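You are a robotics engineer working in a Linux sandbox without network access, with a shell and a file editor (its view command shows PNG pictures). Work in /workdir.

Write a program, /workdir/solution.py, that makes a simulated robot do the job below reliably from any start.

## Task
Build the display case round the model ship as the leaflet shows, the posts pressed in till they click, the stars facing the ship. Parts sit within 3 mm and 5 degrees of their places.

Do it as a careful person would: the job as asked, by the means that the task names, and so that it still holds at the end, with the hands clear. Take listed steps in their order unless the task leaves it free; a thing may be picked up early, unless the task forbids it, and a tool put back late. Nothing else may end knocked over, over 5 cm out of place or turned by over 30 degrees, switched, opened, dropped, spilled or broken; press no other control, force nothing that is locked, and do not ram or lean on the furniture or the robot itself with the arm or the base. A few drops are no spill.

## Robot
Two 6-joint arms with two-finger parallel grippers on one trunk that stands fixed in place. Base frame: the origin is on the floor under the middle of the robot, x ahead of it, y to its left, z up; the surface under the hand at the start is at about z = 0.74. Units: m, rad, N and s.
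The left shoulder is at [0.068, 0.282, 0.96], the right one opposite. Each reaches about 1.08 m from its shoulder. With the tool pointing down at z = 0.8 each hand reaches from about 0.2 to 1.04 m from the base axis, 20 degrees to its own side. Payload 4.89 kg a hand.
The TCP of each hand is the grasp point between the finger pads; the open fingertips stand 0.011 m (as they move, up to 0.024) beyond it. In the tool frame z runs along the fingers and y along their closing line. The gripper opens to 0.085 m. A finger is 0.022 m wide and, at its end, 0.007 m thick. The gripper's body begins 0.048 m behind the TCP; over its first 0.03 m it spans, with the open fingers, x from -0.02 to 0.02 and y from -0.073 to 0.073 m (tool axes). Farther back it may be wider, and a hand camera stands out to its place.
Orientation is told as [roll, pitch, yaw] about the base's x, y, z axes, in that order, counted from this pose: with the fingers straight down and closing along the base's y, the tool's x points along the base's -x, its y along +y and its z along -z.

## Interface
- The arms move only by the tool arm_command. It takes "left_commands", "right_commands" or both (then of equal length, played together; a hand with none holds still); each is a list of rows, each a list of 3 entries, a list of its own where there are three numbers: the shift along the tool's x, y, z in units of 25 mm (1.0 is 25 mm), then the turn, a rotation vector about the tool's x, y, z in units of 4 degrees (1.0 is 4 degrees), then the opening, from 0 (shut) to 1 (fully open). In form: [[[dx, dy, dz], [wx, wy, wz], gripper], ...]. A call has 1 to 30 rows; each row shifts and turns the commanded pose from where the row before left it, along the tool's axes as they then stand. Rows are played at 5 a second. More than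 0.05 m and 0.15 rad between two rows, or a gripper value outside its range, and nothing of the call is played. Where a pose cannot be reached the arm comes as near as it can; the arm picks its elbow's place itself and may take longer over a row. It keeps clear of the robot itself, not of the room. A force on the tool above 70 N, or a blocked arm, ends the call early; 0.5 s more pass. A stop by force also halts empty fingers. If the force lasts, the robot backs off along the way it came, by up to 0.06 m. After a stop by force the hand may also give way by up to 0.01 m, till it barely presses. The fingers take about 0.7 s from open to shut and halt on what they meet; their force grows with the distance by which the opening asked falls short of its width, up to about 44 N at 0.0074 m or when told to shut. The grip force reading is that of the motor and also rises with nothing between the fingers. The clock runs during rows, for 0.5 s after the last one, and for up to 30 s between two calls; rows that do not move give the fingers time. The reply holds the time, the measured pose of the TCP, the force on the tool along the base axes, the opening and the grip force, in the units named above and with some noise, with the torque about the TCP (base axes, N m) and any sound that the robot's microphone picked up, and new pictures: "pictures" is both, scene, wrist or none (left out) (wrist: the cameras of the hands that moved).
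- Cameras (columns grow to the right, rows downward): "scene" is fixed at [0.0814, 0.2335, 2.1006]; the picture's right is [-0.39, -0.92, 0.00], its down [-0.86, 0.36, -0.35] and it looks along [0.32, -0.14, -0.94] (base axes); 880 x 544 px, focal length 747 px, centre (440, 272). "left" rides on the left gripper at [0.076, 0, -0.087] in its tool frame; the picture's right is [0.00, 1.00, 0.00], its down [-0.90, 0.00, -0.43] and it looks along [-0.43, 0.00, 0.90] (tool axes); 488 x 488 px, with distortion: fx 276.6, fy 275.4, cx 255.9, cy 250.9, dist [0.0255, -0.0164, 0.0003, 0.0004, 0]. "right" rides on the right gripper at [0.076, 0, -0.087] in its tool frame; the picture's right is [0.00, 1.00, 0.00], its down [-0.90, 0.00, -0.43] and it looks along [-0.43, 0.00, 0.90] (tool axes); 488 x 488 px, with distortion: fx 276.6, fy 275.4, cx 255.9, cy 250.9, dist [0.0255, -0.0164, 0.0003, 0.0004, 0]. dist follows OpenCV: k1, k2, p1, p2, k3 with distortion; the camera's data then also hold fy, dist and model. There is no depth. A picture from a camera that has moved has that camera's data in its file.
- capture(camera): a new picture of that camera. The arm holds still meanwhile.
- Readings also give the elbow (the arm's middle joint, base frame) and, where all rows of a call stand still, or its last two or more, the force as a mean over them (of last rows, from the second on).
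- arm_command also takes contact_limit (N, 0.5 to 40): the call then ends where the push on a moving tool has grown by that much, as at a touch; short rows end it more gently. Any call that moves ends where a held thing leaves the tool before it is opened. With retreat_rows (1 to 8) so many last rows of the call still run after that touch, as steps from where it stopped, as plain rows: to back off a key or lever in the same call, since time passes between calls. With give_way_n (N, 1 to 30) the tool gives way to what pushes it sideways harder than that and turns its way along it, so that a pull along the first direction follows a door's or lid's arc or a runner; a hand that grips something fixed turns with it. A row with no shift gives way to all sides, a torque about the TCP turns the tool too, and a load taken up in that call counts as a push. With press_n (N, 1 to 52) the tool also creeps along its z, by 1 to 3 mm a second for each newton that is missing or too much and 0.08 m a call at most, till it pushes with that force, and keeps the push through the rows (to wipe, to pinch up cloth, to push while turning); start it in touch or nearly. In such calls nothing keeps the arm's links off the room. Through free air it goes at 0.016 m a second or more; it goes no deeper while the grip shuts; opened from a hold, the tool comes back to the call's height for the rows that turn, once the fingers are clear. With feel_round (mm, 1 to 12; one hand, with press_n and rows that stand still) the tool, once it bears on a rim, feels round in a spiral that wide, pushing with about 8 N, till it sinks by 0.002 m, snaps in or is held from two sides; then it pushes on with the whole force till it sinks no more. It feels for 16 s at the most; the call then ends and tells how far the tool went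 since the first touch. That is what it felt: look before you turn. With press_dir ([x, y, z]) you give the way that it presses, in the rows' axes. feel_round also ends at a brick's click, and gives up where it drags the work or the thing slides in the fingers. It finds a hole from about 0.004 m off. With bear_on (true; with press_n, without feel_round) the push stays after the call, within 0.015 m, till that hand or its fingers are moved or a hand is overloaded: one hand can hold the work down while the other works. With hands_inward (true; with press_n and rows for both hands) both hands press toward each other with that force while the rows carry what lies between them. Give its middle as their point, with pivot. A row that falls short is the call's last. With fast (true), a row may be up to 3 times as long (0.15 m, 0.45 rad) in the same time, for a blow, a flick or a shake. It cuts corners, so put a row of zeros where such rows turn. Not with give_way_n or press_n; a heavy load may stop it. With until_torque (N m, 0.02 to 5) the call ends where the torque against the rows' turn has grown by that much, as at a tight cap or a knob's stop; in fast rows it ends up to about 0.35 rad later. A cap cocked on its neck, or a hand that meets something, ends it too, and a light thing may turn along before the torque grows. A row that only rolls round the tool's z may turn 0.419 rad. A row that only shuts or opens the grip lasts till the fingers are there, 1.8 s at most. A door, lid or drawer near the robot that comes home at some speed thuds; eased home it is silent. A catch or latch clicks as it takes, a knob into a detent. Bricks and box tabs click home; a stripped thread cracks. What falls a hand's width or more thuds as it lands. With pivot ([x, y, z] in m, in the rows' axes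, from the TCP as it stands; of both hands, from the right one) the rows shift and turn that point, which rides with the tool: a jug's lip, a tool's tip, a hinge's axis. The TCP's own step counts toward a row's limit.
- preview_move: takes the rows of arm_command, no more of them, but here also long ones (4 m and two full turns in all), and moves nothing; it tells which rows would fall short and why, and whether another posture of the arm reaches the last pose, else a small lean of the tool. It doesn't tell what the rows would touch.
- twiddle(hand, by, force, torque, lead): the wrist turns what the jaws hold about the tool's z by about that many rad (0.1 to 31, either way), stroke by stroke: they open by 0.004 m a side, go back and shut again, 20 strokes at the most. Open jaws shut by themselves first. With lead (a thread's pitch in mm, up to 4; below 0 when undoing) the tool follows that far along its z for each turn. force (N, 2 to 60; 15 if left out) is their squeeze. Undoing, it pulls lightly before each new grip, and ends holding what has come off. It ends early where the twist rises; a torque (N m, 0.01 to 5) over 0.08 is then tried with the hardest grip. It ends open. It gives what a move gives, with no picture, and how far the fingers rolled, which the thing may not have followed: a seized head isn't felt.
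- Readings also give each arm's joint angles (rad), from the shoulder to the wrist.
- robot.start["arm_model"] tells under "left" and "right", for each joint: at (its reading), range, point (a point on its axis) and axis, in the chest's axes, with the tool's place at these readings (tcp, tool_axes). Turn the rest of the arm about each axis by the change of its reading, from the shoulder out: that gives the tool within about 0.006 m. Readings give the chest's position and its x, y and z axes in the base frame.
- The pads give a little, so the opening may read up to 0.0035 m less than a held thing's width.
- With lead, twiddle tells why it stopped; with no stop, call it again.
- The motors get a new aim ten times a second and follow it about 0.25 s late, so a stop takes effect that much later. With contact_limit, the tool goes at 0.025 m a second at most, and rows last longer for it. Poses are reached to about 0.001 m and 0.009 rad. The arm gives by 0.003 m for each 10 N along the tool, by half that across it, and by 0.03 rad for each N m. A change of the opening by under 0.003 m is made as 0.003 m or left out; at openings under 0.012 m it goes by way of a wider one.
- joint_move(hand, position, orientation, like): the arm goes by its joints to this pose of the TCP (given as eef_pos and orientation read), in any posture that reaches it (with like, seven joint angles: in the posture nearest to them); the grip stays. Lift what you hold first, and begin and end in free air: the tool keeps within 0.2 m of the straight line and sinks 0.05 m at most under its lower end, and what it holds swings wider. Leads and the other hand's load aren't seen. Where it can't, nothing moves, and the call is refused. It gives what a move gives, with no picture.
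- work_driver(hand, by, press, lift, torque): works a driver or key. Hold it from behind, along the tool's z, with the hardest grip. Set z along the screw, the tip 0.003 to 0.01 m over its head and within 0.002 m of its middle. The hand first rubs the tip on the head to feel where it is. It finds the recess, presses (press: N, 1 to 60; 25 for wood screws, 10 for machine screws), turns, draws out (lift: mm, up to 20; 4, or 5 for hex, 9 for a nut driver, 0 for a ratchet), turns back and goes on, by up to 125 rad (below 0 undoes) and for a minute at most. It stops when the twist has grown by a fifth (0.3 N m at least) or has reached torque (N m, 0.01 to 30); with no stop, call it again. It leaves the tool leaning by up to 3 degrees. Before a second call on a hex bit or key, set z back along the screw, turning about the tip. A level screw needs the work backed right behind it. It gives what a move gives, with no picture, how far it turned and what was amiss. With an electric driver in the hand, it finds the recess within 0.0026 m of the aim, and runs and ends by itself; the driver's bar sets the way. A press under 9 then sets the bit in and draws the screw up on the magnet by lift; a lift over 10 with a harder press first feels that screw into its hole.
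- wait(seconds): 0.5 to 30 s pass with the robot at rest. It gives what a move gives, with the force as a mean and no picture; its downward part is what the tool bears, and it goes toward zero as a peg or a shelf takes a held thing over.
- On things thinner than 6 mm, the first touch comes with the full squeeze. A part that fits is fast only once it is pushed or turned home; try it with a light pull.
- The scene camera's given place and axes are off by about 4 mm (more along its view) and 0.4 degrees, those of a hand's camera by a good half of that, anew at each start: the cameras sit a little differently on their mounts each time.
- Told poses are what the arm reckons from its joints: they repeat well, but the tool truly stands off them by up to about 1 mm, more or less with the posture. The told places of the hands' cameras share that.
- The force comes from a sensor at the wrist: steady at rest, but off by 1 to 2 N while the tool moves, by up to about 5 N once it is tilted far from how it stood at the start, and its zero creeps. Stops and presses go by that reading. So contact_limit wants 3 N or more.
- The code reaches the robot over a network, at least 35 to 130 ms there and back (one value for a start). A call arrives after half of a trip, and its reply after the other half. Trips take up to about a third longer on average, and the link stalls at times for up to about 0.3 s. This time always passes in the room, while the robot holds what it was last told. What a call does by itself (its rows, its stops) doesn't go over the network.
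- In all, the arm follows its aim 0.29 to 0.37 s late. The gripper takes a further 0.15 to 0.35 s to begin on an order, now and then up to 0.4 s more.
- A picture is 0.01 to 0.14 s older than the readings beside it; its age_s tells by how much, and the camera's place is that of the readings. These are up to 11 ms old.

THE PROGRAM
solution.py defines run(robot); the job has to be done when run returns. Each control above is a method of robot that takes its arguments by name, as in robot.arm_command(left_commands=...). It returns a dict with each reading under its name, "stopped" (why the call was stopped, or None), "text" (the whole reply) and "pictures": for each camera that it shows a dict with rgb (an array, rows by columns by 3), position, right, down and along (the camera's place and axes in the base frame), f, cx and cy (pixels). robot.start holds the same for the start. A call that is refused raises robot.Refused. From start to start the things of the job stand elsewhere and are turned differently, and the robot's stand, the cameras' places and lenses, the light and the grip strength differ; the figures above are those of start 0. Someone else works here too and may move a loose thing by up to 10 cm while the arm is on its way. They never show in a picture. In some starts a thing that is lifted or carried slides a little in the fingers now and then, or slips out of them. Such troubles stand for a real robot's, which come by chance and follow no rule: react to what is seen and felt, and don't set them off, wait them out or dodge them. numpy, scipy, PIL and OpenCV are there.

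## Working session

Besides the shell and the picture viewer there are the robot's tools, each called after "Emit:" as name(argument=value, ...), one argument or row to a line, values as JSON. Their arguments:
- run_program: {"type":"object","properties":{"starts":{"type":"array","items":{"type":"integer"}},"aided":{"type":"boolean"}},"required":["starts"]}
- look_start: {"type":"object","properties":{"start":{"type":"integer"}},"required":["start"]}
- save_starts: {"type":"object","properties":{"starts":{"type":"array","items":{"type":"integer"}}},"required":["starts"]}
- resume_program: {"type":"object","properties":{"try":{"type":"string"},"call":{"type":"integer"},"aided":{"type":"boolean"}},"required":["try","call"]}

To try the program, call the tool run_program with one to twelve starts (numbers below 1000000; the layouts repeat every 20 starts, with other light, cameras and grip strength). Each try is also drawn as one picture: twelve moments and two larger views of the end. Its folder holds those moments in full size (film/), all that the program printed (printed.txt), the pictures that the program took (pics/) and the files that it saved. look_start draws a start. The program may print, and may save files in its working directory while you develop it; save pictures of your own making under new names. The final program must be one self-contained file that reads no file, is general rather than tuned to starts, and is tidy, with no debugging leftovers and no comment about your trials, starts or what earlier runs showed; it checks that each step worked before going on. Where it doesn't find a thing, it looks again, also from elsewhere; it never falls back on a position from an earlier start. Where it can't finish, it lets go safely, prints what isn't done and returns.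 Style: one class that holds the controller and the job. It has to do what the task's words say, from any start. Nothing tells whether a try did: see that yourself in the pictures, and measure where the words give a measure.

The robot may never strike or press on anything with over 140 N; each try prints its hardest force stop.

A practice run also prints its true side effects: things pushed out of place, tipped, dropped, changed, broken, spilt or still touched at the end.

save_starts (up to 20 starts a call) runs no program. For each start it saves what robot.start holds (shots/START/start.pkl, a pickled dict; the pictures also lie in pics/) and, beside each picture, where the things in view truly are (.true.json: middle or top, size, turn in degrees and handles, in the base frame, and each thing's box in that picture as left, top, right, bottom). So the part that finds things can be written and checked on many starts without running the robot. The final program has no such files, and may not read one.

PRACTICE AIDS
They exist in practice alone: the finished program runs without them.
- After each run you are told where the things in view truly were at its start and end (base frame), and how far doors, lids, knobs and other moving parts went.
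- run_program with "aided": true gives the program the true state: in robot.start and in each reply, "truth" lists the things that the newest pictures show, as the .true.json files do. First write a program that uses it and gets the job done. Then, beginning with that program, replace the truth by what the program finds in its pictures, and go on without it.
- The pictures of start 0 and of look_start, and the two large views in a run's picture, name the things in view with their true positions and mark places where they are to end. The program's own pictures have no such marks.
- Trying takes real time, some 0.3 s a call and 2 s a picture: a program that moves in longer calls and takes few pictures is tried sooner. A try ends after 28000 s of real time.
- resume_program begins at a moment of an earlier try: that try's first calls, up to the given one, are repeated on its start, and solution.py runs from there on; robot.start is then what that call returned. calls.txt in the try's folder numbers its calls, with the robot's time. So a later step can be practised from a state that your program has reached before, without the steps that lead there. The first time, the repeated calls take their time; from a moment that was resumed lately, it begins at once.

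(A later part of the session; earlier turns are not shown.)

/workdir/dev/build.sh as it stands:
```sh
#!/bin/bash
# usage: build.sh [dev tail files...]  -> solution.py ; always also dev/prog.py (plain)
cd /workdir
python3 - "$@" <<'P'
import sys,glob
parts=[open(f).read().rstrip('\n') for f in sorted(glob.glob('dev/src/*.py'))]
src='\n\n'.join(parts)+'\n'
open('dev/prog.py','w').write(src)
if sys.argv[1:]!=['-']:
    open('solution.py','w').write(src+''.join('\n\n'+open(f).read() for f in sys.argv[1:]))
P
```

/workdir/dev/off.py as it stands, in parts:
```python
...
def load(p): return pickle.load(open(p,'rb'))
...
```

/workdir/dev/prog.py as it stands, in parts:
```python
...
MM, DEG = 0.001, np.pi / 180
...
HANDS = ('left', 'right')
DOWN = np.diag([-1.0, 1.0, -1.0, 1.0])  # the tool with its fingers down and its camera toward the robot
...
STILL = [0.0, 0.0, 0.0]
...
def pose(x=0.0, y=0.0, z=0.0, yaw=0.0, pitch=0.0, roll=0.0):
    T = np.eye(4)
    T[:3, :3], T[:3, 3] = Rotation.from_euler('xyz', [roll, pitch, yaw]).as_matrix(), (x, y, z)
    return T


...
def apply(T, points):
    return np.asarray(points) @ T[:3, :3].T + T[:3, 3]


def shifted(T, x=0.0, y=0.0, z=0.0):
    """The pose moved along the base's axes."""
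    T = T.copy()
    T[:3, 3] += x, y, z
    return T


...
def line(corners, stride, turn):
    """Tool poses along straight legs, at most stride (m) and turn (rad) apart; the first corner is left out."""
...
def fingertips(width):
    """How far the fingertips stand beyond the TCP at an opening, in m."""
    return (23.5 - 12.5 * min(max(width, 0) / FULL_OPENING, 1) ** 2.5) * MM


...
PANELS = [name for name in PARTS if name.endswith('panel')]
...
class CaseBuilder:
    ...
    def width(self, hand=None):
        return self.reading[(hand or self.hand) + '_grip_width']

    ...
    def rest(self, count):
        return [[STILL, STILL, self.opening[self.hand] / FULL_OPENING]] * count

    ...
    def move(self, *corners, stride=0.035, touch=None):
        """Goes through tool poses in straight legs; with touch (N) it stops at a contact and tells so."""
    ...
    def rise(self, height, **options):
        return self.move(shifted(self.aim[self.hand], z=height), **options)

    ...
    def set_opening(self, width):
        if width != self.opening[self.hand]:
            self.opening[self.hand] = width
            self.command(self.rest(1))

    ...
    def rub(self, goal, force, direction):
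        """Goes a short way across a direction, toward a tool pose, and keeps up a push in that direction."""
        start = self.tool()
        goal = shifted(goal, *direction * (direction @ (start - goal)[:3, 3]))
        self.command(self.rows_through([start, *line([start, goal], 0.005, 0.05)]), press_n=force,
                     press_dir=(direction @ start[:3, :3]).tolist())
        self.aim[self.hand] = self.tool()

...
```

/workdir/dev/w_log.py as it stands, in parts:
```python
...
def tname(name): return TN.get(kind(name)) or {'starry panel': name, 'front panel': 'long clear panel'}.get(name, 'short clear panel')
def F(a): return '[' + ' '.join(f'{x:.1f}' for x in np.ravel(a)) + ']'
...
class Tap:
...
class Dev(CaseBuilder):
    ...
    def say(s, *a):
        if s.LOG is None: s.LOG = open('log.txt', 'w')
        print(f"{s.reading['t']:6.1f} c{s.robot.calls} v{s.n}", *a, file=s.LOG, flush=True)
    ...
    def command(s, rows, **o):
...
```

```bash
cd /workdir && cat dev/src/40_find.py
```

```text
    # ----- Finding things by colour -----

    def tint(self, views, colour, points):
        """How clearly any of the views shows a colour at points of the room, from 0 to 1."""
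        return np.clip(np.max([self.sample(view, view[colour], points) for view in views], axis=0), 0, 1)

    def ground(self, points):
        """The points let down onto the table, the board or the plinth, as far as these are known."""
        points = np.array(points, float)
        points[..., 2] = self.at['board'][2, 3] - 0.009 if 'board' in self.at else TABLE
        for name, half in (('board', (0.15, 0.42)), ('plinth', (0.072, 0.102))):
            if name in self.at:
                over = np.all(np.abs(apply(inv(self.at[name]), points)[..., :2]) < half, axis=-1)
                points[..., 2] = np.where(over, self.at[name][2, 3], points[..., 2])
        return points

    def scan(self, views, spots, grid):
        """The level pose on the grid at which coloured spots best match the views, and its score."""
        maps = {(colour, z): cv2.GaussianBlur(self.tint(views, colour, grid + [0, 0, z * MM]), (0, 0), 1)
                for colour, z in {(colour, place[2]) for colour, _, place in spots}}
        best = HERE, 0.0
        for yaw in np.arange(-180, 180, 6) * DEG:
            cells = np.rint(apply(pose(yaw=yaw), [place for *_, place in spots])[:, :2] * MM / CELL).astype(int)
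            score = sum(weight * np.roll(maps[colour, place[2]], -cell, (0, 1))
                        for (colour, weight, place), cell in zip(spots, cells))
            if score.max() > best[1]:
                best = pose(*grid.reshape(-1, 3)[score.argmax()], yaw), score.max()
        return best

    def find_board(self, views):
        """The board is the green oblong."""
        grid = GRID + [0, 0, TABLE + 0.009]
        mat = cv2.morphologyEx(np.uint8(self.tint(views, 'green', grid) > 0.5), cv2.MORPH_OPEN, np.ones((7, 7))) > 0
        if not mat.any():
            return None
        centre, size, turn = cv2.minAreaRect(np.float32(grid[mat][:, :2]))
        guess = pose(*centre, TABLE + 0.009, ((turn + 90 * (size[0] > size[1]) + 90) % 180 - 90) * DEG)
        close = [view for view in views if view['camera'] in HANDS]
        board, support = self.fit([(BOARD, HERE)], guess, close, (7, 7, 3, 0, 0, 1))
        return board if norm(np.sort(size) - [0.288, 0.828]) < 0.06 and support > 0.45 else None

    def find_plinth(self, views):
        """The plinth is the oblong hole in the green; its x points to the back, like the board's."""
        plinth, score = self.scan(views, PLINTH_SPOTS, GRID + [0, 0, self.at['board'][2, 3] + 0.024])
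        return plinth @ pose(yaw=np.pi * (plinth[:, 0] @ self.at['board'][:, 0] < 0)) if score > 0.75 else None

    def find_ship(self, views):
        ship, score = self.scan(views, SHIP_SPOTS, self.ground(GRID))
        return ship if score > 0.6 else None

    def orient_panel(self, name, views, former):
        """Of a panel's like poses takes the one turned least from a former pose; but the starry panel's planet
        has to be where the views show it, or else be hidden from them."""
        def merit(T):
            planet = apply(T, PLANET)
            facing = [view for view in views if name == 'starry panel' and apply(inv(T), self.camera(view)[:3, 3])[0] < -0.04
                      and self.in_sight(view, planet, self.screens(name)).all()]
            return np.sign(self.tint(facing, 'warm', planet)[0] - 0.3) if facing else 0, np.trace(inv(former) @ T)
        self.at[name] = max(self.at[name] @ PANEL_TURNS, key=merit)

    # ----- Finding a fallen part by its straight edges -----

    @staticmethod
    def direction(run):
        return np.rint(np.arctan2(run[..., 1], run[..., 0]) * 12 / np.pi).astype(int) % 12

    def marked(self, view, uv):
        """The mean of a view's marks under polylines given in pixels."""
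        u, v = np.moveaxis(np.rint((uv[..., 1:, :] + uv[..., :-1, :]) / 2).astype(int), -1, 0)
        _, rows, columns = view['marks'].shape
        marks = view['marks'][self.direction(np.diff(uv, axis=-2)), np.clip(v, 0, rows - 1), np.clip(u, 0, columns - 1)]
        return marks.mean(tuple(range(1, marks.ndim))) / 2

    def evidence(self, views, polylines):
        """How well polylines of the room lie on edges that nothing known accounts for, from -0.5 to 1."""
        return np.mean([self.marked(view, self.project(view, polylines)) for view in views], axis=0)

    def mark_lines(self, view):
        """Marks, by direction, a view's straight edges that nothing known accounts for; gives rays to their ends."""
        r, g, b = np.log(cv2.GaussianBlur(view['rgb'], (0, 0), 0.6) + 10).transpose(2, 0, 1)
        detector = cv2.createLineSegmentDetector(cv2.LSD_REFINE_STD, 0.6, 0.6, 1.0)
        found = [detector.detect(np.uint8(np.clip(image, 0, 255)))[0]
                 for image in (38 * (r + b) - 170, 128 + 100 * (r - g), 128 + 100 * (r - b))]
        ends = np.concatenate([lines.reshape(-1, 2, 2) for lines in found if lines is not None])
        ends = ends[norm(ends[:, 1] - ends[:, 0], axis=1) > 12]
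        known = self.gather([view], self.obstacles(), HERE, (), HERE, 1)
        known = np.stack([known['uv'] - known['tangent'], known['uv'] + known['tangent']], 1) if known else ends[:0]
        marks = view['marks'] = np.full((12, *r.shape), -1, np.int8)
        for lines, value, thickness in ((ends, 1, 5), (ends, 2, 2), (known, 0, 6)):
            for (start, end), k in zip(np.rint(lines).astype(int), self.direction(lines[:, 1] - lines[:, 0])):
                for near in (k - 1, k, k + 1):
                    cv2.line(marks[near % 12], start, end, value, thickness)
        for shape, T in view['screens'] + [(LEAFLET, self.at['board'])]:
            for corners, layer in itertools.product(shape['solids'], marks):
                outline = self.project(view, apply(T, np.multiply(corners, MM)))
                cv2.fillConvexPoly(layer, cv2.convexHull(np.int32(outline)), 0)
        marks[:, [0, -1]] = marks[:, :, [0, -1]] = 0
        new = self.marked(view, np.linspace(ends[:, 0], ends[:, 1], 6, axis=1)) > 0.5
        lens = np.r_[np.c_[np.diag(view['focal']), view['centre']], [[0, 0, 1]]]
        rays = cv2.convertPointsToHomogeneous(cv2.undistortPoints(ends.reshape(-1, 1, 2), lens, view['dist']))
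        return rays.reshape(-1, 2, 3)[new] @ self.camera(view)[:3, :3].T

    def new_lines(self, views):
        """Straight edges of the room, as pairs of ends, that several views show and nothing known accounts for."""
        lines, merit = [], []
        for (rays, eye), (other_rays, other_eye) in itertools.permutations(
                [(self.mark_lines(view), self.camera(view)[:3, 3]) for view in views], 2):
            normals = np.cross(other_rays[:, 0], other_rays[:, 1])
            depth = (normals @ (other_eye - eye))[:, None, None] / np.einsum('bk,aek->bae', normals, rays)
            ends = (eye + depth[..., None] * rays).reshape(-1, 2, 3)
            length, height = norm(ends[:, 1] - ends[:, 0], axis=1), (ends - self.ground(ends))[..., 2]
            keep = (length > 0.025) & (length < 0.2) & (height.min(1) > -0.005) & (height.max(1) < 0.17)
            polylines = np.linspace(ends[keep, 0], ends[keep, 1], 8, axis=1)
            lines += list(ends[keep])
            merit += list(self.evidence(views, polylines) * length[keep] ** 0.5)
        if not lines:
            return lines
        lines = np.array(lines)[np.argsort(merit)[::-1][:20000]]
        run = (lines[:, 1] - lines[:, 0]) / norm(lines[:, 1] - lines[:, 0], axis=1, keepdims=True)
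        moment = np.cross(lines[:, 0] - np.median(lines[:200, 0], axis=0), run)
        features = run[:, :, None] * np.c_[0.05 * run, moment][:, None]  # the same for all pieces of one line
        return lines[distinct(features.reshape(-1, 18), 0.005, 30)]

    def boxes_along(self, lines, half, count=10000):
        """Random poses of a box's middle that lay one of its long edges on one of the lines."""
        ends = self.random.choice(lines, count)
        run = (ends[:, 1] - ends[:, 0]) * self.random.choice((1, -1), (count, 1))
        side = np.cross(run, self.random.normal(size=(count, 3)))
        axis, each = self.random.choice(np.flatnonzero(half > 0.02), count), np.arange(count)
        poses, spot = np.tile(HERE, (count, 1, 1)), np.tile(np.r_[half, 0], (count, 1))
        for k, direction in enumerate((run, side, np.cross(run, side))):
            poses[each, :3, (axis + k) % 3] = direction / norm(direction, axis=1, keepdims=True)
        play = np.maximum(half[axis] - norm(run, axis=1) / 2, 0) + 0.004
        spot[each, axis] = self.random.uniform(-play, play)
        poses[:, :3, 3] = ends.mean(1) - np.einsum('nij,nj->ni', poses[:, :3], spot)
        return poses

    def ranked(self, poses, wires, views):
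        """The poses that keep some polylines above the ground, those with the most evidence first."""
        points = wires @ poses[:, None, :3, :3].swapaxes(2, 3) + poses[:, None, None, :3, 3]
        above = (self.ground(points) - points)[..., 2].max((1, 2)) < 0.006
        return poses[above][np.argsort(-self.evidence(views, points[above]))]

    def find_fallen(self, name, views):
        """Lays a part's box along new edges and shakes the best poses into place; then fits the part to those,
        to its place, to its last pose and to its stand."""
        views, part = views[-len(STATIONS):], PARTS[name]
        half = np.array(part['body']) * MM
        middle = pose(z=half[2])
        wires = np.unique([np.roll((0, *corner), k) * (half > 0.002) + np.outer(np.linspace(-1, 1, 7), np.eye(3)[k])
                           for k in np.flatnonzero(half > 0.02) for corner in CORNERS], axis=0) * half
        lines = self.new_lines(views)
        if not len(lines):
            return None
        poses = np.concatenate([self.ranked(self.boxes_along(lines, half), wires, views)[:500] for _ in range(6)])
        for shake in (3, 2, 1, 0.5, 0):
            poses = self.ranked(poses, wires, views)[:3000]
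            extent = poses[:, :3, :3] * half ** 2 @ poses[:, :3, :3].swapaxes(1, 2) / (2 * half.max())
            poses = poses[distinct(np.c_[poses[:, :3, 3], extent.reshape(-1, 9)], 0.007, 60 if shake else 6)]
            if shake:
                noise = self.random.normal(0, shake * MM, (100 * len(poses), 6))
                noise[:, 3:] /= np.sqrt(half @ half - half ** 2)
                poses = np.r_[poses, poses.repeat(100, 0) @ step(noise)]
        guesses = [*poses @ inv(middle), self.place_of(name), self.lost[name]]
        guesses += [self.fit_thing(name, self.stand_of(name) @ pose(y=y), views, np.multiply(part['loose'], 4))[0]
                    for y in (-0.016, 0, 0.016)]
        fits = [self.refit(name, guess, views, 3) for guess in guesses]
        T, support = max(fits, key=lambda fit: fit[1] + self.evidence(views, apply(fit[0] @ middle, wires)[None])[0])
        return T if support > 0.55 else None

    def refit(self, name, guess, views, rounds):
        """Fits a part that may lie any way round a rough pose; all but the ship are also tried upside down."""
        middle = pose(z=PARTS[name]['body'][2] * MM if name != 'ship' else 0.015)
        over = middle @ pose(roll=np.pi) @ inv(middle)
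        spread = (6, 6, 6, 8, 8, 5) if name == 'ship' else (2, 2, 4, 2, 2, 10) if name in POSTS else (2,) * 6
        best = guess, 0.0
        for k in range(rounds):
            T = best[0] @ over if k % 2 and name != 'ship' else best[0]
            best = max(best, self.fit_thing(name, T, views, spread, T @ middle), key=lambda fit: fit[1])
        return best

    # ----- Looking about -----

    def look_round(self, place, height, stations):
        """Views of a place from those stations that the hand can get to."""
        x, y = np.clip(place[:2], (0.4, -0.45), (0.84, 0.42))
        if not self.held:
            self.use('left' if y > 0.1 else 'right' if y < -0.1 else self.hand)
        views = []
        for dx, dy, yaw in stations:
            for higher in (0, 0.03, 0.06, 0.1):
                tool = pose(x + dx, y + dy, height + higher + 0.1 * bool(self.held), yaw * DEG) @ DOWN
                if (all(self.is_clear([tool], width, 0.01) for width in (0, 0.04, FULL_OPENING))
                        and self.in_reach(self.hand, [shifted(tool, z=0.02), tool])):
                    self.travel(tool)
                    self.set_opening(0.0 if self.held else FULL_OPENING)
                    views.append(self.look())
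                    break
        return views

    def search(self, name, find, views):
        """Runs a finder on the views and, till it succeeds, on more of them from other places."""
        places = list(LOOKOUTS)
        while len(views) < 3 or (found := find(views)) is None:
            if not places:
                raise RuntimeError(f'the {name} is nowhere to be seen')
            views = views[-18:] + self.look_round(places.pop(0), OVERHEAD, STATIONS)
        return found

    def calibrate(self, hand):
        """Feels the plinth's height, then fits the hand's camera to views of the plinth from several sides."""
        self.use(hand)
        self.travel(self.at['plinth'] @ pose(z=0.16) @ DOWN)
        rim, views = [(PLINTH_RIM, HERE)], [self.look()]
        guess, support = self.find_plinth(views), 0
        if guess is not None:
            self.at['plinth'], support = self.fit(rim, guess, views, (5, 5, 0, 0, 0, 3),
                                                  mount_spread=(0, 0, 7, 0, 0, 0))
        if support < 0.7:
            raise RuntimeError('the plinth is not where it was')
        self.move(self.at['plinth'] @ pose(z=0.026) @ DOWN)
        if not self.rise(-0.03, stride=0.002, touch=3):
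            raise RuntimeError('the fingers did not meet the plinth')
        error = self.at['plinth'][2, 3] + fingertips(FULL_OPENING) - self.tool()[2, 3]
        self.level[hand] += error
        self.aim[hand] = shifted(self.aim[hand], z=error)
        views = []
        for height, yaw in ((0.075, 0), (0.11, 70), (0.11, -70), (0.16, 0)):
            self.move(self.at['plinth'] @ pose(z=height, yaw=yaw * DEG) @ DOWN)
            views.append(self.look())
        for size in (3, 1):
            self.at['plinth'], support = self.fit(rim, self.at['plinth'], views, (size, size, 0, 0, 0, 0.6),
                                                  mount_spread=size * np.repeat([1, 0.13], 3))
        if support < 0.8:
            raise RuntimeError('the views of the plinth disagree')
        return views

    def sort_panels(self, views):
        """Tells the panels in the racks apart by their length and by whether the mat shows through them."""
        racks = [self.at['board'] @ rack for rack in RACKS]
        face = np.array([(0, y, z) for y in (-40, -20, 0, 20, 40) for z in (40, 60, 80)]) * MM
        merit = np.zeros((len(PANELS), len(racks)))
        for (i, name), (j, rack) in itertools.product(enumerate(PANELS), enumerate(racks)):
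            support = self.fit([(SHAPES[name], HERE)], rack, views, PARTS[name]['loose'], self.things(*PANELS))[1]
            green = self.tint(views, 'green', apply(rack, face)).mean()
            merit[i, j] = support + (1 - green if name == 'starry panel' else green)
        for i, j in zip(*linear_sum_assignment(-merit)):
            self.stand[PANELS[i]] = RACKS[j]

    def survey(self):
        """Finds all things and calibrates both cameras."""
        self.at.clear()
        self.use('right')
        self.travel(PARKED['right'])
        overview = [self.look(camera) for camera in ('scene', *HANDS)]
        self.at['board'] = self.search('board', self.find_board, overview)
        self.at['plinth'] = self.search('plinth', self.find_plinth, overview)
        self.calibrate('right')
        views = self.calibrate('left')
        board = self.at['board'] = self.fit_thing('board', self.at['board'], views, (3, 3, 0, 0, 0, 0.5))[0]
        for shift, yaw in ((pose(-0.02, 0.225, 0.19), 0), (pose(0, 0.225, 0.14), -90)):
            self.travel(board @ shift @ pose(yaw=yaw * DEG) @ DOWN)
            views.append(self.look())
        self.stand = dict(zip(['ship', *POSTS, 'cover'], [FORECOURT, *HOLDERS, RAILS]))
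        self.sort_panels(views)
        self.at.update({name: self.stand_of(name) for name in PARTS if name != 'ship'})
        self.orient_panel('starry panel', views, self.stand_of('starry panel'))
        self.at['ship'] = self.search('ship', self.find_ship, overview)

    def set_plinth(self, plinth):
        """Notes the plinth's pose; the parts that are in go with it."""
        self.at['plinth'] = plinth
        self.at.update({name: self.place_of(name) for name in self.home})

    def follow_plinth(self, view, pivot):
        """Fits the plinth anew, with the posts that are in."""
        posts = [name for name in POSTS if name in self.home]
        group = [(PLINTH_RIM, HERE)] + [(POST, PARTS[name]['place']) for name in posts]
        screens = self.screens('plinth', *posts)
        plinth, support = self.fit(group, self.at['plinth'], [view], (2, 2, 0, 0, 0, 1), screens, pivot)
        if support < 0.45:
            self.lost['plinth'] = self.at['plinth']
            raise RuntimeError('the plinth is not where it was')
        self.set_plinth(plinth)

    def locate(self, name, views, loose):
        """Fits a part near where it is thought to be; the newest view has to bear that out."""
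        guesses = [self.at[name] @ step(self.random.normal(0, loose) * MM_DEG * k) for k in (0, 0, 1, 1)]
        if name == 'ship' and name not in self.home and len(views) == 1 and self.find_ship(views) is not None:
            guesses += [self.find_ship(views)] * 2
        T = max((self.fit_thing(name, guess, views, loose) for guess in guesses), key=lambda fit: fit[1])[0]
        if self.support([(SHAPES[name], HERE)], T, views[-1:], self.screens(name)) < 0.45:
            self.lose(name, 'is not where it was')
        self.at[name] = T

    def find_base_again(self, views):
        """Searches for the board and the plinth; the parts that wait on the board go with it."""
        board, plinth = self.at['board'], self.at['plinth']
        overview = views + [self.look('scene')]
        self.at['board'] = at_height(self.search('board', self.find_board, overview), board[2, 3])
        self.at.update({name: self.at['board'] @ inv(board) @ self.at[name] for name in PARTS if name in self.at})
        guess = at_height(self.search('plinth', self.find_plinth, overview), plinth[2, 3])
        views = self.look_round(guess[:, 3], OVERHEAD, CLOSE_STATIONS)
        self.set_plinth(self.fit([(PLINTH_RIM, HERE)], guess, views, (5, 5, 0, 0, 0, 3))[0])

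    def find_and_confirm(self, name, views):
        """The pose of a part that some views show, if a close look bears it out."""
        finder = self.find_ship if name == 'ship' else functools.partial(self.find_fallen, name)
        rough = finder(views)
        if rough is None:
            return None
        self.at[name] = rough
        corners = apply(rough, SHAPES[name]['wires'])
        close = self.look_round(corners.mean((0, 1)), corners[..., 2].max() + 0.05, CLOSE_STATIONS)
        guesses = [T for T in (self.at.pop(name), finder(views + close)) if T is not None]
        self.sightings[name] = close if len(close) > 1 else close + views
        T, support = max((self.refit(name, T, self.sightings[name], 6) for T in guesses), key=lambda fit: fit[1])
        return T if support > 0.55 else None

    def find_again(self, name):
        """Searches for a thing, first round where it was last."""
        last = self.lost[name]
        views = self.look_round(last[:, 3], OVERHEAD, STATIONS)
        if name == 'plinth':
            self.find_base_again(views)
        else:
            self.at.pop(name, None)
            self.at[name] = self.search(name, functools.partial(self.find_and_confirm, name), views)
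            if name in PANELS:
                self.orient_panel(name, self.sightings[name], last)
        del self.lost[name]
```

```bash
cd /workdir && cat dev/src/20_see.py; cat runs/037_start14/log.txt | cut -c1-200 | head -90
```

```text
    # ----- Pictures and model fitting -----

    @staticmethod
    def told_camera(picture):
        T = np.eye(4)
        T[:3, :3] = Rotation.from_matrix(np.c_[picture['right'], picture['down'], picture['along']]).as_matrix()
        T[:3, 3] = picture['position']
        return T

    def carrier(self, camera):
        return self.tool(camera) if camera in HANDS else HERE

    def view_of(self, camera, picture):
        """A picture with its camera's data, its colour maps and the fingers that hide a part of it."""
        view = dict(camera=camera, carrier=self.carrier(camera), rgb=picture['rgb'].astype(np.float32), screens=[],
                    focal=np.array([picture['f'], picture.get('fy', picture['f'])]),
                    centre=np.array([picture['cx'], picture['cy']]), dist=np.array(picture.get('dist', np.zeros(5))))
        r, g, b = np.log(cv2.GaussianBlur(view['rgb'], (0, 0), 0.7) + 10).transpose(2, 0, 1)
        view.update(green=np.minimum(g - r - 0.15, g - b + 0.15) / 0.15, red=(r - np.maximum(g, b) - 0.7) / 0.4,
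                    blue=(b - np.maximum(r, g) - 0.28) / 0.25, warm=r - b)
        if camera in HANDS:
            view['screens'].append((gripper_model(round(self.width(camera) / MM), False), view['carrier']))
        return view

    def look(self, camera=None):
        """A picture from the working hand once it has come to rest, or from another camera."""
        if camera:
            return self.view_of(camera, self.robot.capture(camera=camera)['pictures'][camera])
        self.command(self.rest(2), pictures='wrist')
        return self.view_of(self.hand, self.reading['pictures'].get(self.hand)
                            or self.robot.capture(camera=self.hand)['pictures'][self.hand])

    def camera(self, view):
        return view['carrier'] @ self.mount[view['camera']]

    @staticmethod
    def pixels(view, local):
        """Where points of the camera's frame appear in the picture."""
        depth = np.maximum(local[..., 2], 0.005)
        x, y = np.clip(local[..., 0] / depth, -1.5, 1.5), np.clip(local[..., 1] / depth, -1.5, 1.5)
        k1, k2, p1, p2, k3 = view['dist']
        r2 = x * x + y * y
        gain = 1 + r2 * (k1 + r2 * (k2 + r2 * k3))
        bent = np.stack([x * gain + 2 * p1 * x * y + p2 * (r2 + 2 * x * x),
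                         y * gain + p1 * (r2 + 2 * y * y) + 2 * p2 * x * y], -1)
        return bent * view['focal'] + view['centre']

    def project(self, view, points):
        return self.pixels(view, apply(inv(self.camera(view)), points))

    def sample(self, view, image, points):
        """The values of an image made from the view at points of the room; zero outside it."""
        uv = np.rint(self.project(view, points)).astype(int) + 1
        padded = np.pad(image, [(1, 1), (1, 1)] + [(0, 0)] * (image.ndim - 2))
        return padded[np.clip(uv[..., 1], 0, len(padded) - 1), np.clip(uv[..., 0], 0, padded.shape[1] - 1)]

    def in_sight(self, view, points, screens=()):
        """Which points are inside the picture and behind none of the screens (model, pose)."""
        uv = self.project(view, points)
        free = np.all((uv > 3) & (uv < np.array(view['rgb'].shape[1::-1]) - 4), axis=-1)
        eye = self.camera(view)[None, :3, 3]
        for shape, T in [*view['screens'], *screens]:
            free[free] = ~pierced(shape['opaque'], apply(inv(T), points[free]), apply(inv(T), eye))
        return free

    def edges(self, view, shape, T, screens, pivot, reach):
        """A model's visible edge pieces: how sharply the picture changes across each, within reach pixels,
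        and how far each moves in the picture as the model moves about the pivot or the camera on its mount."""
        camera = self.camera(view)
        to_eye = apply(inv(T), camera[:3, 3]) - shape['mid']
        to_eye /= norm(to_eye, axis=1, keepdims=True)
        n1, n2 = shape['n1'], shape['n2']
        face1, face2 = (to_eye * n1).sum(1) >= 0, (to_eye * n2).sum(1) >= 0
        keep = np.where((n1 * n2).sum(1) > 0.85, face1 != face2, face1 | face2)
        probe = shape['mid'] + 0.15 * MM * (n1 + n2) + 0.5 * MM * to_eye
        probes = apply(T, probe[keep] + np.array([0.8, 0, -0.8])[:, None, None] * shape['half'][keep])
        keep[keep] = self.in_sight(view, probes, screens).all(0)
        local = apply(inv(camera) @ T, shape['mid'][keep])
        along = shape['half'][keep] @ (inv(camera) @ T)[:3, :3].T
        tangent = (self.pixels(view, local + along) - self.pixels(view, local - along)) / 2
        length = norm(tangent, axis=1)
        local, tangent, length = (a[length > 0.8] for a in (local, tangent, length))
        if not len(local):
            return None
        uv, normal = self.pixels(view, local), tangent[:, ::-1] * [1, -1] / length[:, None]
        grid = (uv[:, None, None] + np.linspace(-0.8, 0.8, 7)[:, None, None] * tangent[:, None, None]
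                + np.arange(-reach - 1, reach + 1.1, 0.5)[:, None] * normal[:, None, None])
        colour = cv2.remap(view['rgb'], grid.reshape(len(uv), -1, 2).astype(np.float32), None, cv2.INTER_LINEAR,
                           borderMode=cv2.BORDER_REPLICATE).reshape(len(uv), 7, -1, 3).mean(1)
        change = (colour[:, 4:] + colour[:, 3:-1] - colour[:, 1:-3] - colour[:, :-4]) / 2
        pull = np.stack([((self.pixels(view, local + 1e-5 * e) - uv) * normal).sum(1) / 1e-5 for e in np.eye(3)], 1)
        to_pivot = inv(pivot) @ camera
        arm, turned = apply(to_pivot, local), pull @ to_pivot[:3, :3].T
        return dict(sharp=norm(change @ shape['channels'], axis=-1), weight=np.minimum(length / 4, 1),
                    moves=np.c_[turned, np.cross(arm, turned), -pull, -np.cross(local, pull)], uv=uv, tangent=tangent)

    def gather(self, views, group, T, screens, pivot, reach):
        """The visible edge pieces of a whole group in several views."""
        members = [(shape, T @ within) for shape, within in group]
        found = [self.edges(view, *member, [*members, *screens], pivot, reach) for view in views for member in members]
        found = [e for e in found if e]
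        return {key: np.concatenate([e[key] for e in found]) for key in found[0]} if found else None

    @staticmethod
    def peaks(sharp, width):
        """Offset (pixels) and height of the likeliest edge in each profile."""
        left, here, right = sharp[:, :-2], sharp[:, 1:-1], sharp[:, 2:]
        offset = (np.arange(here.shape[1]) - here.shape[1] // 2
                  + 0.5 * (right - left) / np.maximum(2 * here - left - right, 1e-6)) / 2
        merit = np.where((here >= left) & (here > right), np.sqrt(here) * np.exp(-0.5 * (offset / width) ** 2), 0)
        best = np.arange(len(sharp)), merit.argmax(1)
        return np.where(merit[best] > 0, offset[best], 9), np.where(merit[best] > 0, here[best], 0)

    def support(self, group, T, views, screens):
        """The share of a group's visible edges that the pictures bear out."""
        e = self.gather(views, group, T, screens, T, 12)
        if e is None:
            return 0.0
        miss, height = self.peaks(e['sharp'], 1.0)
        grain = np.quantile(e['sharp'], 0.25)
        return e['weight'] @ ((np.abs(miss) < 1.1) & (height > max(0.5, 2.8 * grain))) / (e['weight'].sum() + 2)

    def fit(self, group, guess, views, spread, screens=(), pivot=None, mount_spread=(0,) * 6):
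        """Moves a group [(model, pose in the group)] till its edges lie on those of the pictures.

        spread tells how far the guess may be off, in mm along and degrees about the pivot's axes; with
        mount_spread the camera's mount is fitted too. Returns the pose and its support.
        """
        sigma = np.r_[spread * MM_DEG, mount_spread * MM_DEG]
        offset = HERE if pivot is None else inv(guess) @ pivot
        T, state = guess, np.zeros(12)
        for scales, width in FIT_ROUNDS:
            e = self.gather(views, group, T, screens, T @ offset, 24 if scales else 4)
            if e is None:
                return guess, 0.0
            moves, change = e['moves'] * sigma, np.zeros(12)
            merit = e['sharp'] / (e['sharp'] + 1) * e['weight'][:, None] / e['weight'].sum()
            for scale in scales:
                trials = change + np.r_[np.zeros((1, 12)), self.random.normal(0, scale, (500, 12))] * (sigma > 0)
                columns = np.clip(np.rint(2 * trials @ moves.T + 48), 0, 96).astype(int)
                score = merit[np.arange(len(merit)), columns].sum(1) - 0.004 * ((state + trials) ** 2).sum(1)
                change = trials[score.argmax()]
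            if width:
                miss, height = self.peaks(e['sharp'], width)
                trust = 2 * e['weight'] * height ** 2 / (height ** 2 + 1)
                for _ in range(5):
                    w = trust / (1 + ((miss - moves @ change) / (0.6 * width)) ** 2) ** 2
                    change = np.linalg.solve(moves.T * w @ moves + np.eye(12), moves.T @ (w * miss) - state)
            state += change
            T = T @ offset @ step((change * sigma)[:6]) @ inv(offset)
            self.mount[views[0]['camera']] = self.mount[views[0]['camera']] @ step((change * sigma)[6:])
        return T, self.support(group, T, views, screens)

    def things(self, *leave_out):
        """(model, pose) of all that has been found and isn't in the hand."""
        return [(SHAPES[name], T) for name, T in self.at.items() if name not in leave_out]

    def screens(self, *leave_out):
        held = self.held and self.held not in leave_out
        return self.things(*leave_out) + ([(SHAPES[self.held], self.held_pose())] if held else [])

    def fit_thing(self, name, guess, views, spread, pivot=None):
        return self.fit([(SHAPES[name], HERE)], guess, views, spread, self.screens(name), pivot)

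 168.5 c5 v0 == 82 touch tip [-129.7 -0.5 1.6] R 129.7 F [-0.2, 0.5, 0.9] [([0.408, 0.099, 0.741], -90.0, 90)]
 171.6 c8 v0 pushed tip [-91.8 0.2 1.2] R 91.8 F [0.1, 0.5, 0.3] [([0.431, 0.1, 0.741], -90.0, 90)]
 173.5 c11 v0 wall tip [-89.8 0.0 1.3] R 89.9 F [-0.7, 0.0, 0.3] [([0.433, 0.099, 0.742], -90.0, 90)]
 182.8 c19 v0   arc 57.4 tip [-47.5 -0.3 77.6] R 91.0 F [-2.5, 1.9, 2.9] [([0.453, 0.099, 0.779], -90.0, 31)]
 184.2 c21 v0   arc 65.6 tip [-36.6 -0.4 82.8] R 90.6 F [-2.4, 0.8, 4.3] [([0.459, 0.099, 0.782], -90.0, 24)]
 185.6 c23 v0   arc 73.8 tip [-23.5 -0.0 86.3] R 89.5 F [-1.1, -0.6, 1.9] [([0.466, 0.099, 0.784], -90.0, 14)]
 187.0 c25 v0   arc 82.0 tip [-10.6 0.3 83.0] R 83.7 F [-0.4, 0.7, 0.1] [([0.472, 0.099, 0.785], -90.0, 5)]
 189.6 c27 v0 RELEASED tip [-10.0 0.4 113.5] R 113.9 F [0.1, 0.8, -0.4] [([0.428, 0.099, 0.741], -90.0, 90)]
 195.1 c30 v0 == 84 touch tip [-109.5 -0.9 1.2] R 109.5 F [0.1, 0.2, 0.8] [([0.428, 0.099, 0.741], -90.0, 90)]
 196.7 c32 v0 pushed tip [-92.4 -0.0 1.2] R 92.4 F [-0.5, 1.1, 1.3] [([0.43, 0.099, 0.741], -90.0, 90)]
 198.6 c35 v0 wall tip [-89.4 0.6 1.4] R 89.4 F [-0.6, 0.3, 1.2] [([0.433, 0.1, 0.741], -90.0, 90)]
 207.9 c43 v0   arc 58.8 tip [-45.5 1.0 78.4] R 90.6 F [-2.8, 2.2, 4.5] [([0.454, 0.1, 0.78], -90.0, 30)]
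 209.3 c45 v0   arc 67.2 tip [-33.4 1.0 84.5] R 90.8 F [-1.7, 1.9, 3.2] [([0.46, 0.1, 0.782], -90.0, 22)]
 210.7 c47 v0   arc 75.6 tip [-21.4 0.7 88.3] R 90.8 F [-1.1, 1.2, 3.8] [([0.466, 0.1, 0.784], -90.0, 14)]
 212.1 c49 v0   arc 84.0 tip [-8.0 0.5 90.3] R 90.6 F [0.0, 0.4, 0.8] [([0.473, 0.1, 0.785], -90.0, 4)]
 214.7 c51 v0 RELEASED tip [-8.1 0.5 118.3] R 118.6 F [-0.1, 0.1, 0.0] [([0.427, 0.1, 0.741], -90.0, 90)]
 220.1 c54 v0 == 85 touch tip [-110.4 -0.4 1.3] R 110.4 F [0.3, 0.3, 1.0] [([0.427, 0.1, 0.741], -90.0, 90)]
 221.7 c56 v0 pushed tip [-91.9 0.1 1.4] R 92.0 F [-0.1, 0.5, 1.3] [([0.431, 0.1, 0.741], -90.0, 90)]
 223.6 c59 v0 wall tip [-89.1 -0.0 1.2] R 89.1 F [-2.4, 0.8, 0.0] [([0.433, 0.1, 0.741], -90.0, 90)]
 233.0 c67 v0   arc 59.5 tip [-44.5 0.0 79.2] R 90.8 F [-2.0, -0.1, 3.3] [([0.455, 0.1, 0.78], -90.0, 30)]
 234.4 c69 v0   arc 68.0 tip [-31.4 0.1 85.2] R 90.8 F [-1.4, 0.3, 3.7] [([0.461, 0.1, 0.783], -90.0, 20)]
 235.8 c71 v0   arc 76.5 tip [-19.2 0.1 88.7] R 90.7 F [-1.0, 1.3, 3.6] [([0.467, 0.1, 0.784], -90.0, 12)]
 237.2 c73 v0   arc 85.0 tip [-6.9 0.2 88.9] R 89.1 F [-0.1, 0.1, 0.4] [([0.475, 0.1, 0.785], -90.0, 3)]
 239.8 c75 v0 RELEASED tip [-6.4 -0.3 118.3] R 118.5 F [0.4, 0.6, 0.0] [([0.428, 0.1, 0.741], -90.0, 90)]
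 245.2 c78 v0 == 86 touch tip [-109.5 -0.4 1.6] R 109.5 F [0.4, 0.0, 1.3] [([0.428, 0.1, 0.741], -90.0, 90)]
 246.8 c80 v0 pushed tip [-92.7 -0.2 1.3] R 92.7 F [-1.7, 0.3, 3.1] [([0.43, 0.1, 0.741], -90.0, 90)]
 248.9 c83 v0 wall tip [-90.5 -0.4 1.5] R 90.5 F [-0.4, 0.0, 0.5] [([0.433, 0.1, 0.741], -90.0, 90)]
 258.1 c91 v0   arc 60.2 tip [-31.2 -0.5 59.4] R 67.1 F [-0.6, 0.1, 0.3] [([0.433, 0.1, 0.741], -90.0, 90)]
 259.4 c93 v0   arc 68.8 tip [-21.3 -0.5 61.3] R 64.9 F [-0.6, 0.0, 0.2] [([0.433, 0.1, 0.741], -90.0, 90)]
 260.6 c95 v0   arc 77.4 tip [-11.6 0.4 61.1] R 62.2 F [-0.5, 0.2, 0.8] [([0.433, 0.1, 0.741], -90.0, 90)]
 261.7 c97 v0   arc 86.0 tip [-1.5 -0.6 60.2] R 60.2 F [-0.3, 0.2, 0.3] [([0.433, 0.1, 0.741], -90.0, 90)]
 264.3 c99 v0 RELEASED tip [-1.1 -0.7 89.7] R 89.7 F [-0.1, 0.1, -0.1] [([0.433, 0.1, 0.741], -90.0, 90)]
 269.6 c102 v0 == 87 touch tip [-104.9 -0.2 1.5] R 104.9 F [0.2, 0.6, 1.5] [([0.433, 0.1, 0.741], -90.0, 90)]
 271.0 c104 v0 pushed tip [-91.3 0.2 1.1] R 91.3 F [-1.3, 0.6, 2.4] [([0.433, 0.1, 0.741], -90.0, 90)]
 272.9 c107 v0 wall tip [-89.6 -0.0 1.2] R 89.6 F [-1.5, 0.7, 3.0] [([0.433, 0.1, 0.741], -90.0, 90)]
 282.2 c115 v0   arc 60.9 tip [-43.1 -0.3 79.5] R 90.5 F [-2.6, -0.4, 4.1] [([0.456, 0.1, 0.78], -90.0, 28)]
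 283.6 c117 v0   arc 69.6 tip [-29.6 -0.4 84.3] R 89.4 F [-0.8, 0.3, 2.2] [([0.463, 0.1, 0.783], -90.0, 18)]
 285.0 c119 v0   arc 78.3 tip [-16.6 0.5 85.5] R 87.1 F [-0.4, 0.6, 0.4] [([0.47, 0.1, 0.785], -90.0, 9)]
 286.4 c121 v0   arc 87.0 tip [-2.3 -0.5 82.7] R 82.8 F [-0.5, 0.2, 0.3] [([0.477, 0.1, 0.785], -90.0, 0)]
 289.0 c123 v0 RELEASED tip [-2.0 -0.5 112.5] R 112.6 F [-0.1, 0.7, 0.3] [([0.477, 0.1, 0.785], -90.0, 0)]
 295.4 c125 v0 knocked tip [-72.2 0.0 112.8] R 134.0 F [-0.1, -0.1, -0.3] [([0.427, 0.1, 0.741], -90.0, 90)]
 300.7 c128 v0 == 88 touch tip [-110.2 0.4 1.3] R 110.2 F [0.1, 0.2, 1.2] [([0.427, 0.1, 0.741], -90.0, 90)]
 302.3 c130 v0 pushed tip [-92.1 -0.5 1.3] R 92.1 F [-0.5, 0.4, 1.4] [([0.431, 0.099, 0.741], -90.0, 90)]
 304.2 c133 v0 wall tip [-90.0 -0.7 1.3] R 90.0 F [-0.5, 0.7, 0.6] [([0.433, 0.099, 0.741], -90.0, 90)]
 313.5 c141 v0   arc 61.6 tip [-30.1 -0.6 61.0] R 68.0 F [-0.2, -0.1, 0.4] [([0.433, 0.1, 0.741], -90.0, 90)]
 314.9 c143 v0   arc 70.4 tip [-18.1 -1.1 62.0] R 64.6 F [-0.1, 0.1, 0.3] [([0.433, 0.1, 0.741], -90.0, 90)]
 316.1 c145 v0   arc 79.2 tip [-9.1 -0.4 60.7] R 61.4 F [-0.1, 0.5, 0.8] [([0.433, 0.1, 0.741], -90.0, 90)]
 317.2 c147 v0   arc 88.0 tip [0.8 -0.7 59.3] R 59.3 F [-0.1, -0.2, 0.7] [([0.433, 0.1, 0.741], -90.0, 90)]
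 319.9 c149 v0 RELEASED tip [0.6 -0.9 88.8] R 88.8 F [0.1, 0.2, 0.1] [([0.433, 0.1, 0.741], -90.0, 90)]
 325.3 c152 v0 == 89 touch tip [-103.7 -0.3 1.2] R 103.7 F [0.6, 0.0, 1.6] [([0.433, 0.1, 0.741], -90.0, 90)]
 326.7 c154 v0 pushed tip [-91.5 0.4 1.3] R 91.5 F [0.1, -0.5, 1.9] [([0.433, 0.1, 0.741], -90.0, 90)]
 328.6 c157 v0 wall tip [-90.2 0.1 1.2] R 90.2 F [-1.7, 0.4, 4.0] [([0.433, 0.1, 0.741], -90.0, 90)]
 337.9 c165 v0   arc 62.3 tip [-30.1 -0.8 61.6] R 68.6 F [-0.1, 0.0, -0.1] [([0.433, 0.1, 0.741], -90.0, 90)]
 339.3 c167 v0   arc 71.2 tip [-17.9 0.4 62.2] R 64.7 F [0.0, -0.2, 0.5] [([0.433, 0.1, 0.741], -90.0, 90)]
 340.5 c169 v0   arc 80.1 tip [-7.8 0.3 61.2] R 61.7 F [-0.1, 0.7, 0.8] [([0.433, 0.1, 0.741], -90.0, 90)]
 341.7 c171 v0   arc 89.0 tip [1.2 -0.3 59.7] R 59.7 F [-0.3, 0.4, 0.7] [([0.433, 0.1, 0.741], -90.0, 90)]
 344.3 c173 v0 RELEASED tip [2.0 -0.1 89.5] R 89.6 F [0.5, 0.1, 0.1] [([0.433, 0.1, 0.741], -90.0, 90)]
 349.7 c176 v0 == 90 touch tip [-104.3 0.2 1.2] R 104.3 F [0.1, 0.4, 1.6] [([0.433, 0.1, 0.741], -90.0, 90)]
 351.1 c178 v0 pushed tip [-91.9 -0.1 1.3] R 91.9 F [-1.7, 0.7, 3.7] [([0.433, 0.1, 0.741], -90.0, 90)]
 353.0 c181 v0 wall tip [-89.7 0.1 1.3] R 89.7 F [-2.0, 0.5, 4.1] [([0.433, 0.1, 0.741], -90.0, 90)]
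 362.6 c189 v0   arc 63.0 tip [-40.5 0.2 81.2] R 90.8 F [-1.8, 2.0, 3.8] [([0.457, 0.1, 0.781], -90.0, 27)]
 364.0 c191 v0   arc 72.0 tip [-26.1 0.2 85.4] R 89.3 F [-0.8, 0.8, 2.2] [([0.465, 0.1, 0.784], -90.0, 16)]
 365.4 c193 v0   arc 81.0 tip [-12.5 -0.3 85.8] R 86.7 F [0.0, 0.1, 0.5] [([0.472, 0.1, 0.785], -90.0, 7)]
 366.8 c195 v0   arc 90.0 tip [1.5 -0.5 83.0] R 83.0 F [-0.1, 0.1, 0.7] [([0.485, 0.1, 0.784], -90.0, 13)]
 369.4 c197 v0 RELEASED tip [1.7 -0.5 112.6] R 112.6 F [0.4, 0.2, 0.2] [([0.504, 0.099, 0.75], -91.0, 90)]
```

View /workdir/runs/038_start256/film.png

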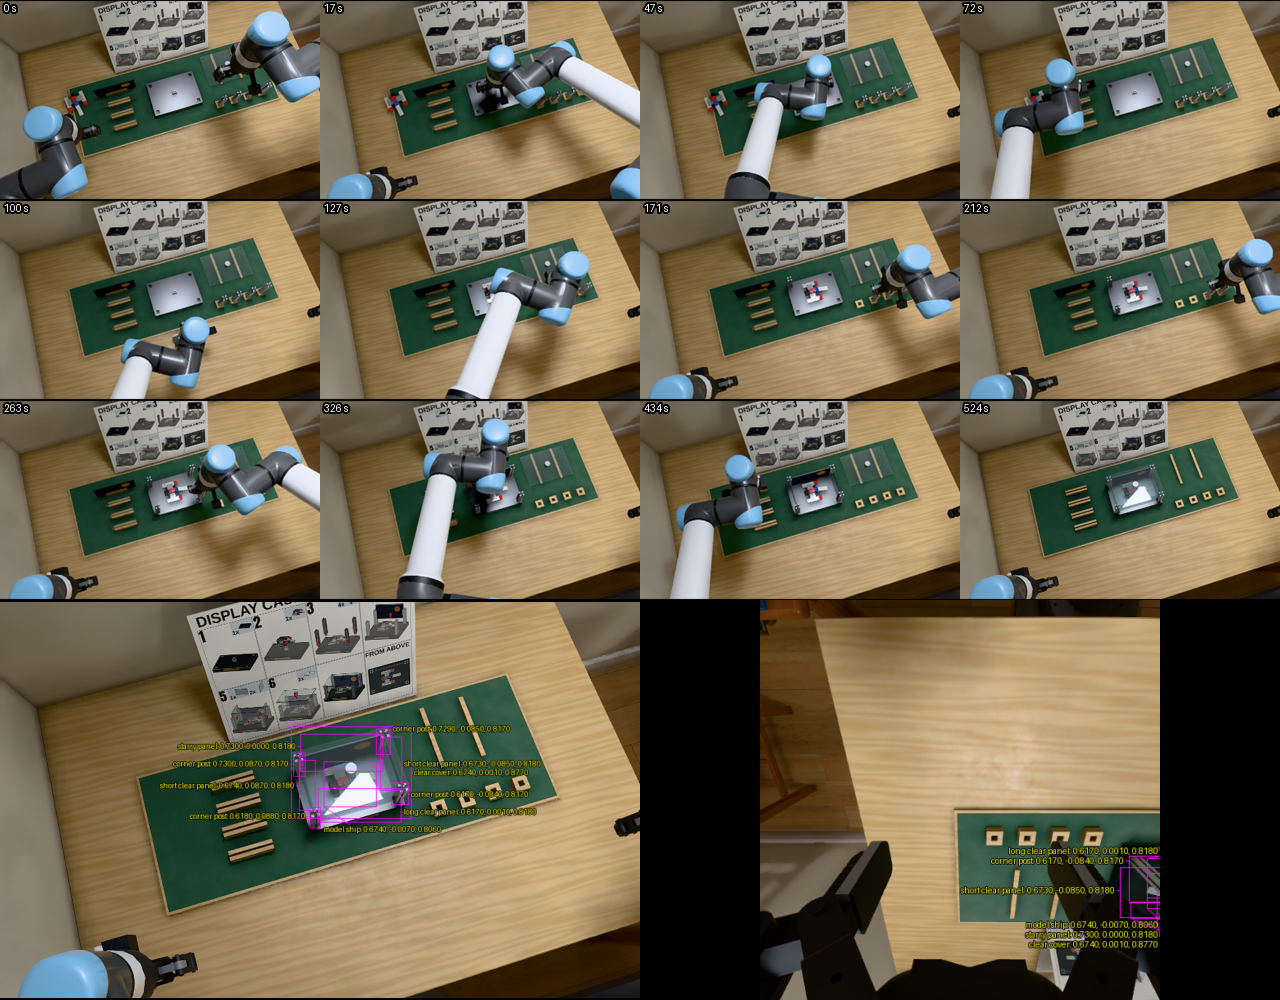

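```bash
cd /workdir/dev && cat > w_x3.py <<'E'
def run(robot):
    first = pickle.load(open('/workdir/shots/14/start.pkl', 'rb')); d = pickle.load(open(STATE, 'rb'))
    tap = Tap(robot); now = robot.start; tap.start = first
    c = Dev(tap); tap.owner = c; c.reading = now
    for k in ('mount', 'at', 'held', 'grasp', 'hand', 'lost', 'home', 'done', 'stand', 'level', 'opening', 'tries'): setattr(c, k, d[k])
    c.aim = {h: c.tool(h) for h in HANDS}
    name = min(PANELS, key=lambda n: c.stand[n][0, 3])
    y = apply(inv(c.at['board']), apply(c.at[name], [0, 0, 0.045]))[1]
    foot = c.at['board'] @ pose(-0.15, y, -0.009)
    c.at.pop(name)
    def tool(angle, radius=0.09):
        return foot @ pose(pitch=angle * DEG) @ pose(-radius, 0, 0.0006) @ pose(pitch=(-TILT - angle) * DEG) @ tip
    def tell(tag):
        p = apply(inv(foot0) @ c.tool() @ inv(tip), STILL) / MM
        f = c.reading[c.hand + '_wrist_force']
        r = c.robot.capture(camera=c.hand)
        t = [(t['centre'], t['yaw'], t['tilt']) for t in r.get('truth', []) if t['name'] == tname(name) and abs(t['centre'][1] - 0.1) < 0.06 and t['centre'][0] < 0.55]
        c.say(tag, 'tip', F(p), 'R %.1f' % norm(p[[0, 2]]), 'F', f, 'w', F(c.width() / MM), t)
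        return t[0] if t else None
    foot0 = foot; x = 0.408
    for W, TILT, force, end in CASES:
        tip = pose(W / 2, 0, fingertips(W), -90 * DEG) @ DOWN
        foot = foot0
        c.set_opening(W)
        c.move(shifted(tool(0, foot[0, 3] - x + 0.06), z=0.12), shifted(tool(0, foot[0, 3] - x + 0.06), z=0.02))
        c.rise(-0.03, stride=0.002, touch=3); tell(f'== {W, TILT, force, end} touch')
        for T in line([c.tool(), tool(0, 0.093)], 0.02, 1): c.rub(T, 2, DOWN[:3, 2])
        tell('pushed')
        for k in range(3):
            c.command(c.rest(4), press_n=force, press_dir=(foot[:3, 0] @ c.tool()[:3, :3]).tolist()); c.aim[c.hand] = c.tool(); tell('wall')
        foot = shifted(foot, *(c.tool() - tool(0))[:3, 3] * [0, 0, 1])
        angles = np.linspace(0, end, 9)
        for a, b in zip(angles, angles[1:]):
            c.rub(tool(b), force, (foot @ pose(pitch=(a + b) / 2 * DEG))[:3, 0])
            if b > 55 or a == 0: tell(f'  arc {b:.1f}')
        grip = foot @ pose(-1.5 * MM, 0, 0.0525 + fingertips(0.003), -90 * DEG) @ DOWN
        c.move(c.aim[c.hand] @ pose(z=0.025), stride=0.005, touch=8); tell('lowered')
        c.move(grip, stride=0.005, touch=8); tell('centred')
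        c.set_opening(0.0); t = tell('SHUT')
        if c.width() > 0.0015:
            lay = foot @ pose(-0.008, 0, 0.002, pitch=-15 * DEG) @ inv(foot) @ grip
            c.move(lay); c.set_opening(0.04)
        c.rise(0.07, stride=0.01); t = tell('RELEASED')
        if t is None or t[0][0] > 0.45: break
        x = t[0][0]
E
cat > w_s.py <<'E'
STATE = '/workdir/runs/031_start14/v027.pkl'
CASES = [(0.06, 4.5, 5, 72)] * 3 + [(0.06, 4.5, 6, 76)] * 3 + [(0.06, 7, 5, 76)] * 3
E
./build.sh dev/w_log.py dev/w_s.py dev/w_x3.py
```

```text
(no output)
```

Emit:
resume_program(
  try="031_start14",
  call=67,
  aided=true,
)

```text
start 14: the program crashed; ended at 193 s after 32 calls; force stops 0; side effects: case side a is still touched; picture: runs/039_start14/film.png
truly, at the start (base frame, m): model ship middle [0.444, 0.24, 0.761], turned 119.0 degrees; short clear panel middle [0.553, 0.225, 0.794], turned -90.0 degrees; short clear panel middle [0.603, 0.225, 0.794], turned -90.0 degrees; long clear panel middle [0.653, 0.225, 0.794], turned -90.0 degrees; starry panel middle [0.703, 0.225, 0.794], turned -90.0 degrees; clear cover middle [0.678, -0.25, 0.772], turned -90.0 degrees; corner post middle [0.528, -0.165, 0.808], turned -90.0 degrees; corner post middle [0.528, -0.225, 0.808], turned -90.0 degrees; corner post middle [0.528, -0.285, 0.808], turned -90.0 degrees; corner post middle [0.528, -0.345, 0.808], turned -90.0 degrees; black plinth middle [0.623, 0.0, 0.774], turned -90.0 degrees; project board middle [0.628, 0.0, 0.756], turned -90.0 degrees; leaflet middle [0.883, 0.0, 0.873], turned -90.0 degrees
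truly, at the end (base frame, m): model ship middle [0.445, 0.24, 0.761], turned 119.0 degrees; short clear panel middle [0.464, 0.1, 0.783], turned -90.0 degrees; short clear panel middle [0.603, 0.225, 0.794], turned -90.0 degrees; long clear panel middle [0.653, 0.225, 0.794], turned -90.0 degrees; starry panel middle [0.703, 0.225, 0.794], turned -90.0 degrees; clear cover middle [0.678, -0.25, 0.772], turned -90.0 degrees; corner post middle [0.528, -0.165, 0.808], turned -90.0 degrees; corner post middle [0.528, -0.225, 0.808], turned -90.0 degrees; corner post middle [0.528, -0.285, 0.808], turned -90.0 degrees; corner post middle [0.528, -0.345, 0.808], turned -90.0 degrees; black plinth middle [0.623, 0.0, 0.774], turned -90.0 degrees; project board middle [0.628, 0.0, 0.756], turned -90.0 degrees; leaflet middle [0.883, 0.0, 0.873], turned -90.0 degrees
Traceback (most recent call last):
  File "solution.py", line 1498, in run
    c.move(lay); c.set_opening(0.04)
    ~~~~~~^^^^^
  File "solution.py", line 573, in move
    raise RuntimeError('the arm fell short')
RuntimeError: the arm fell short
```

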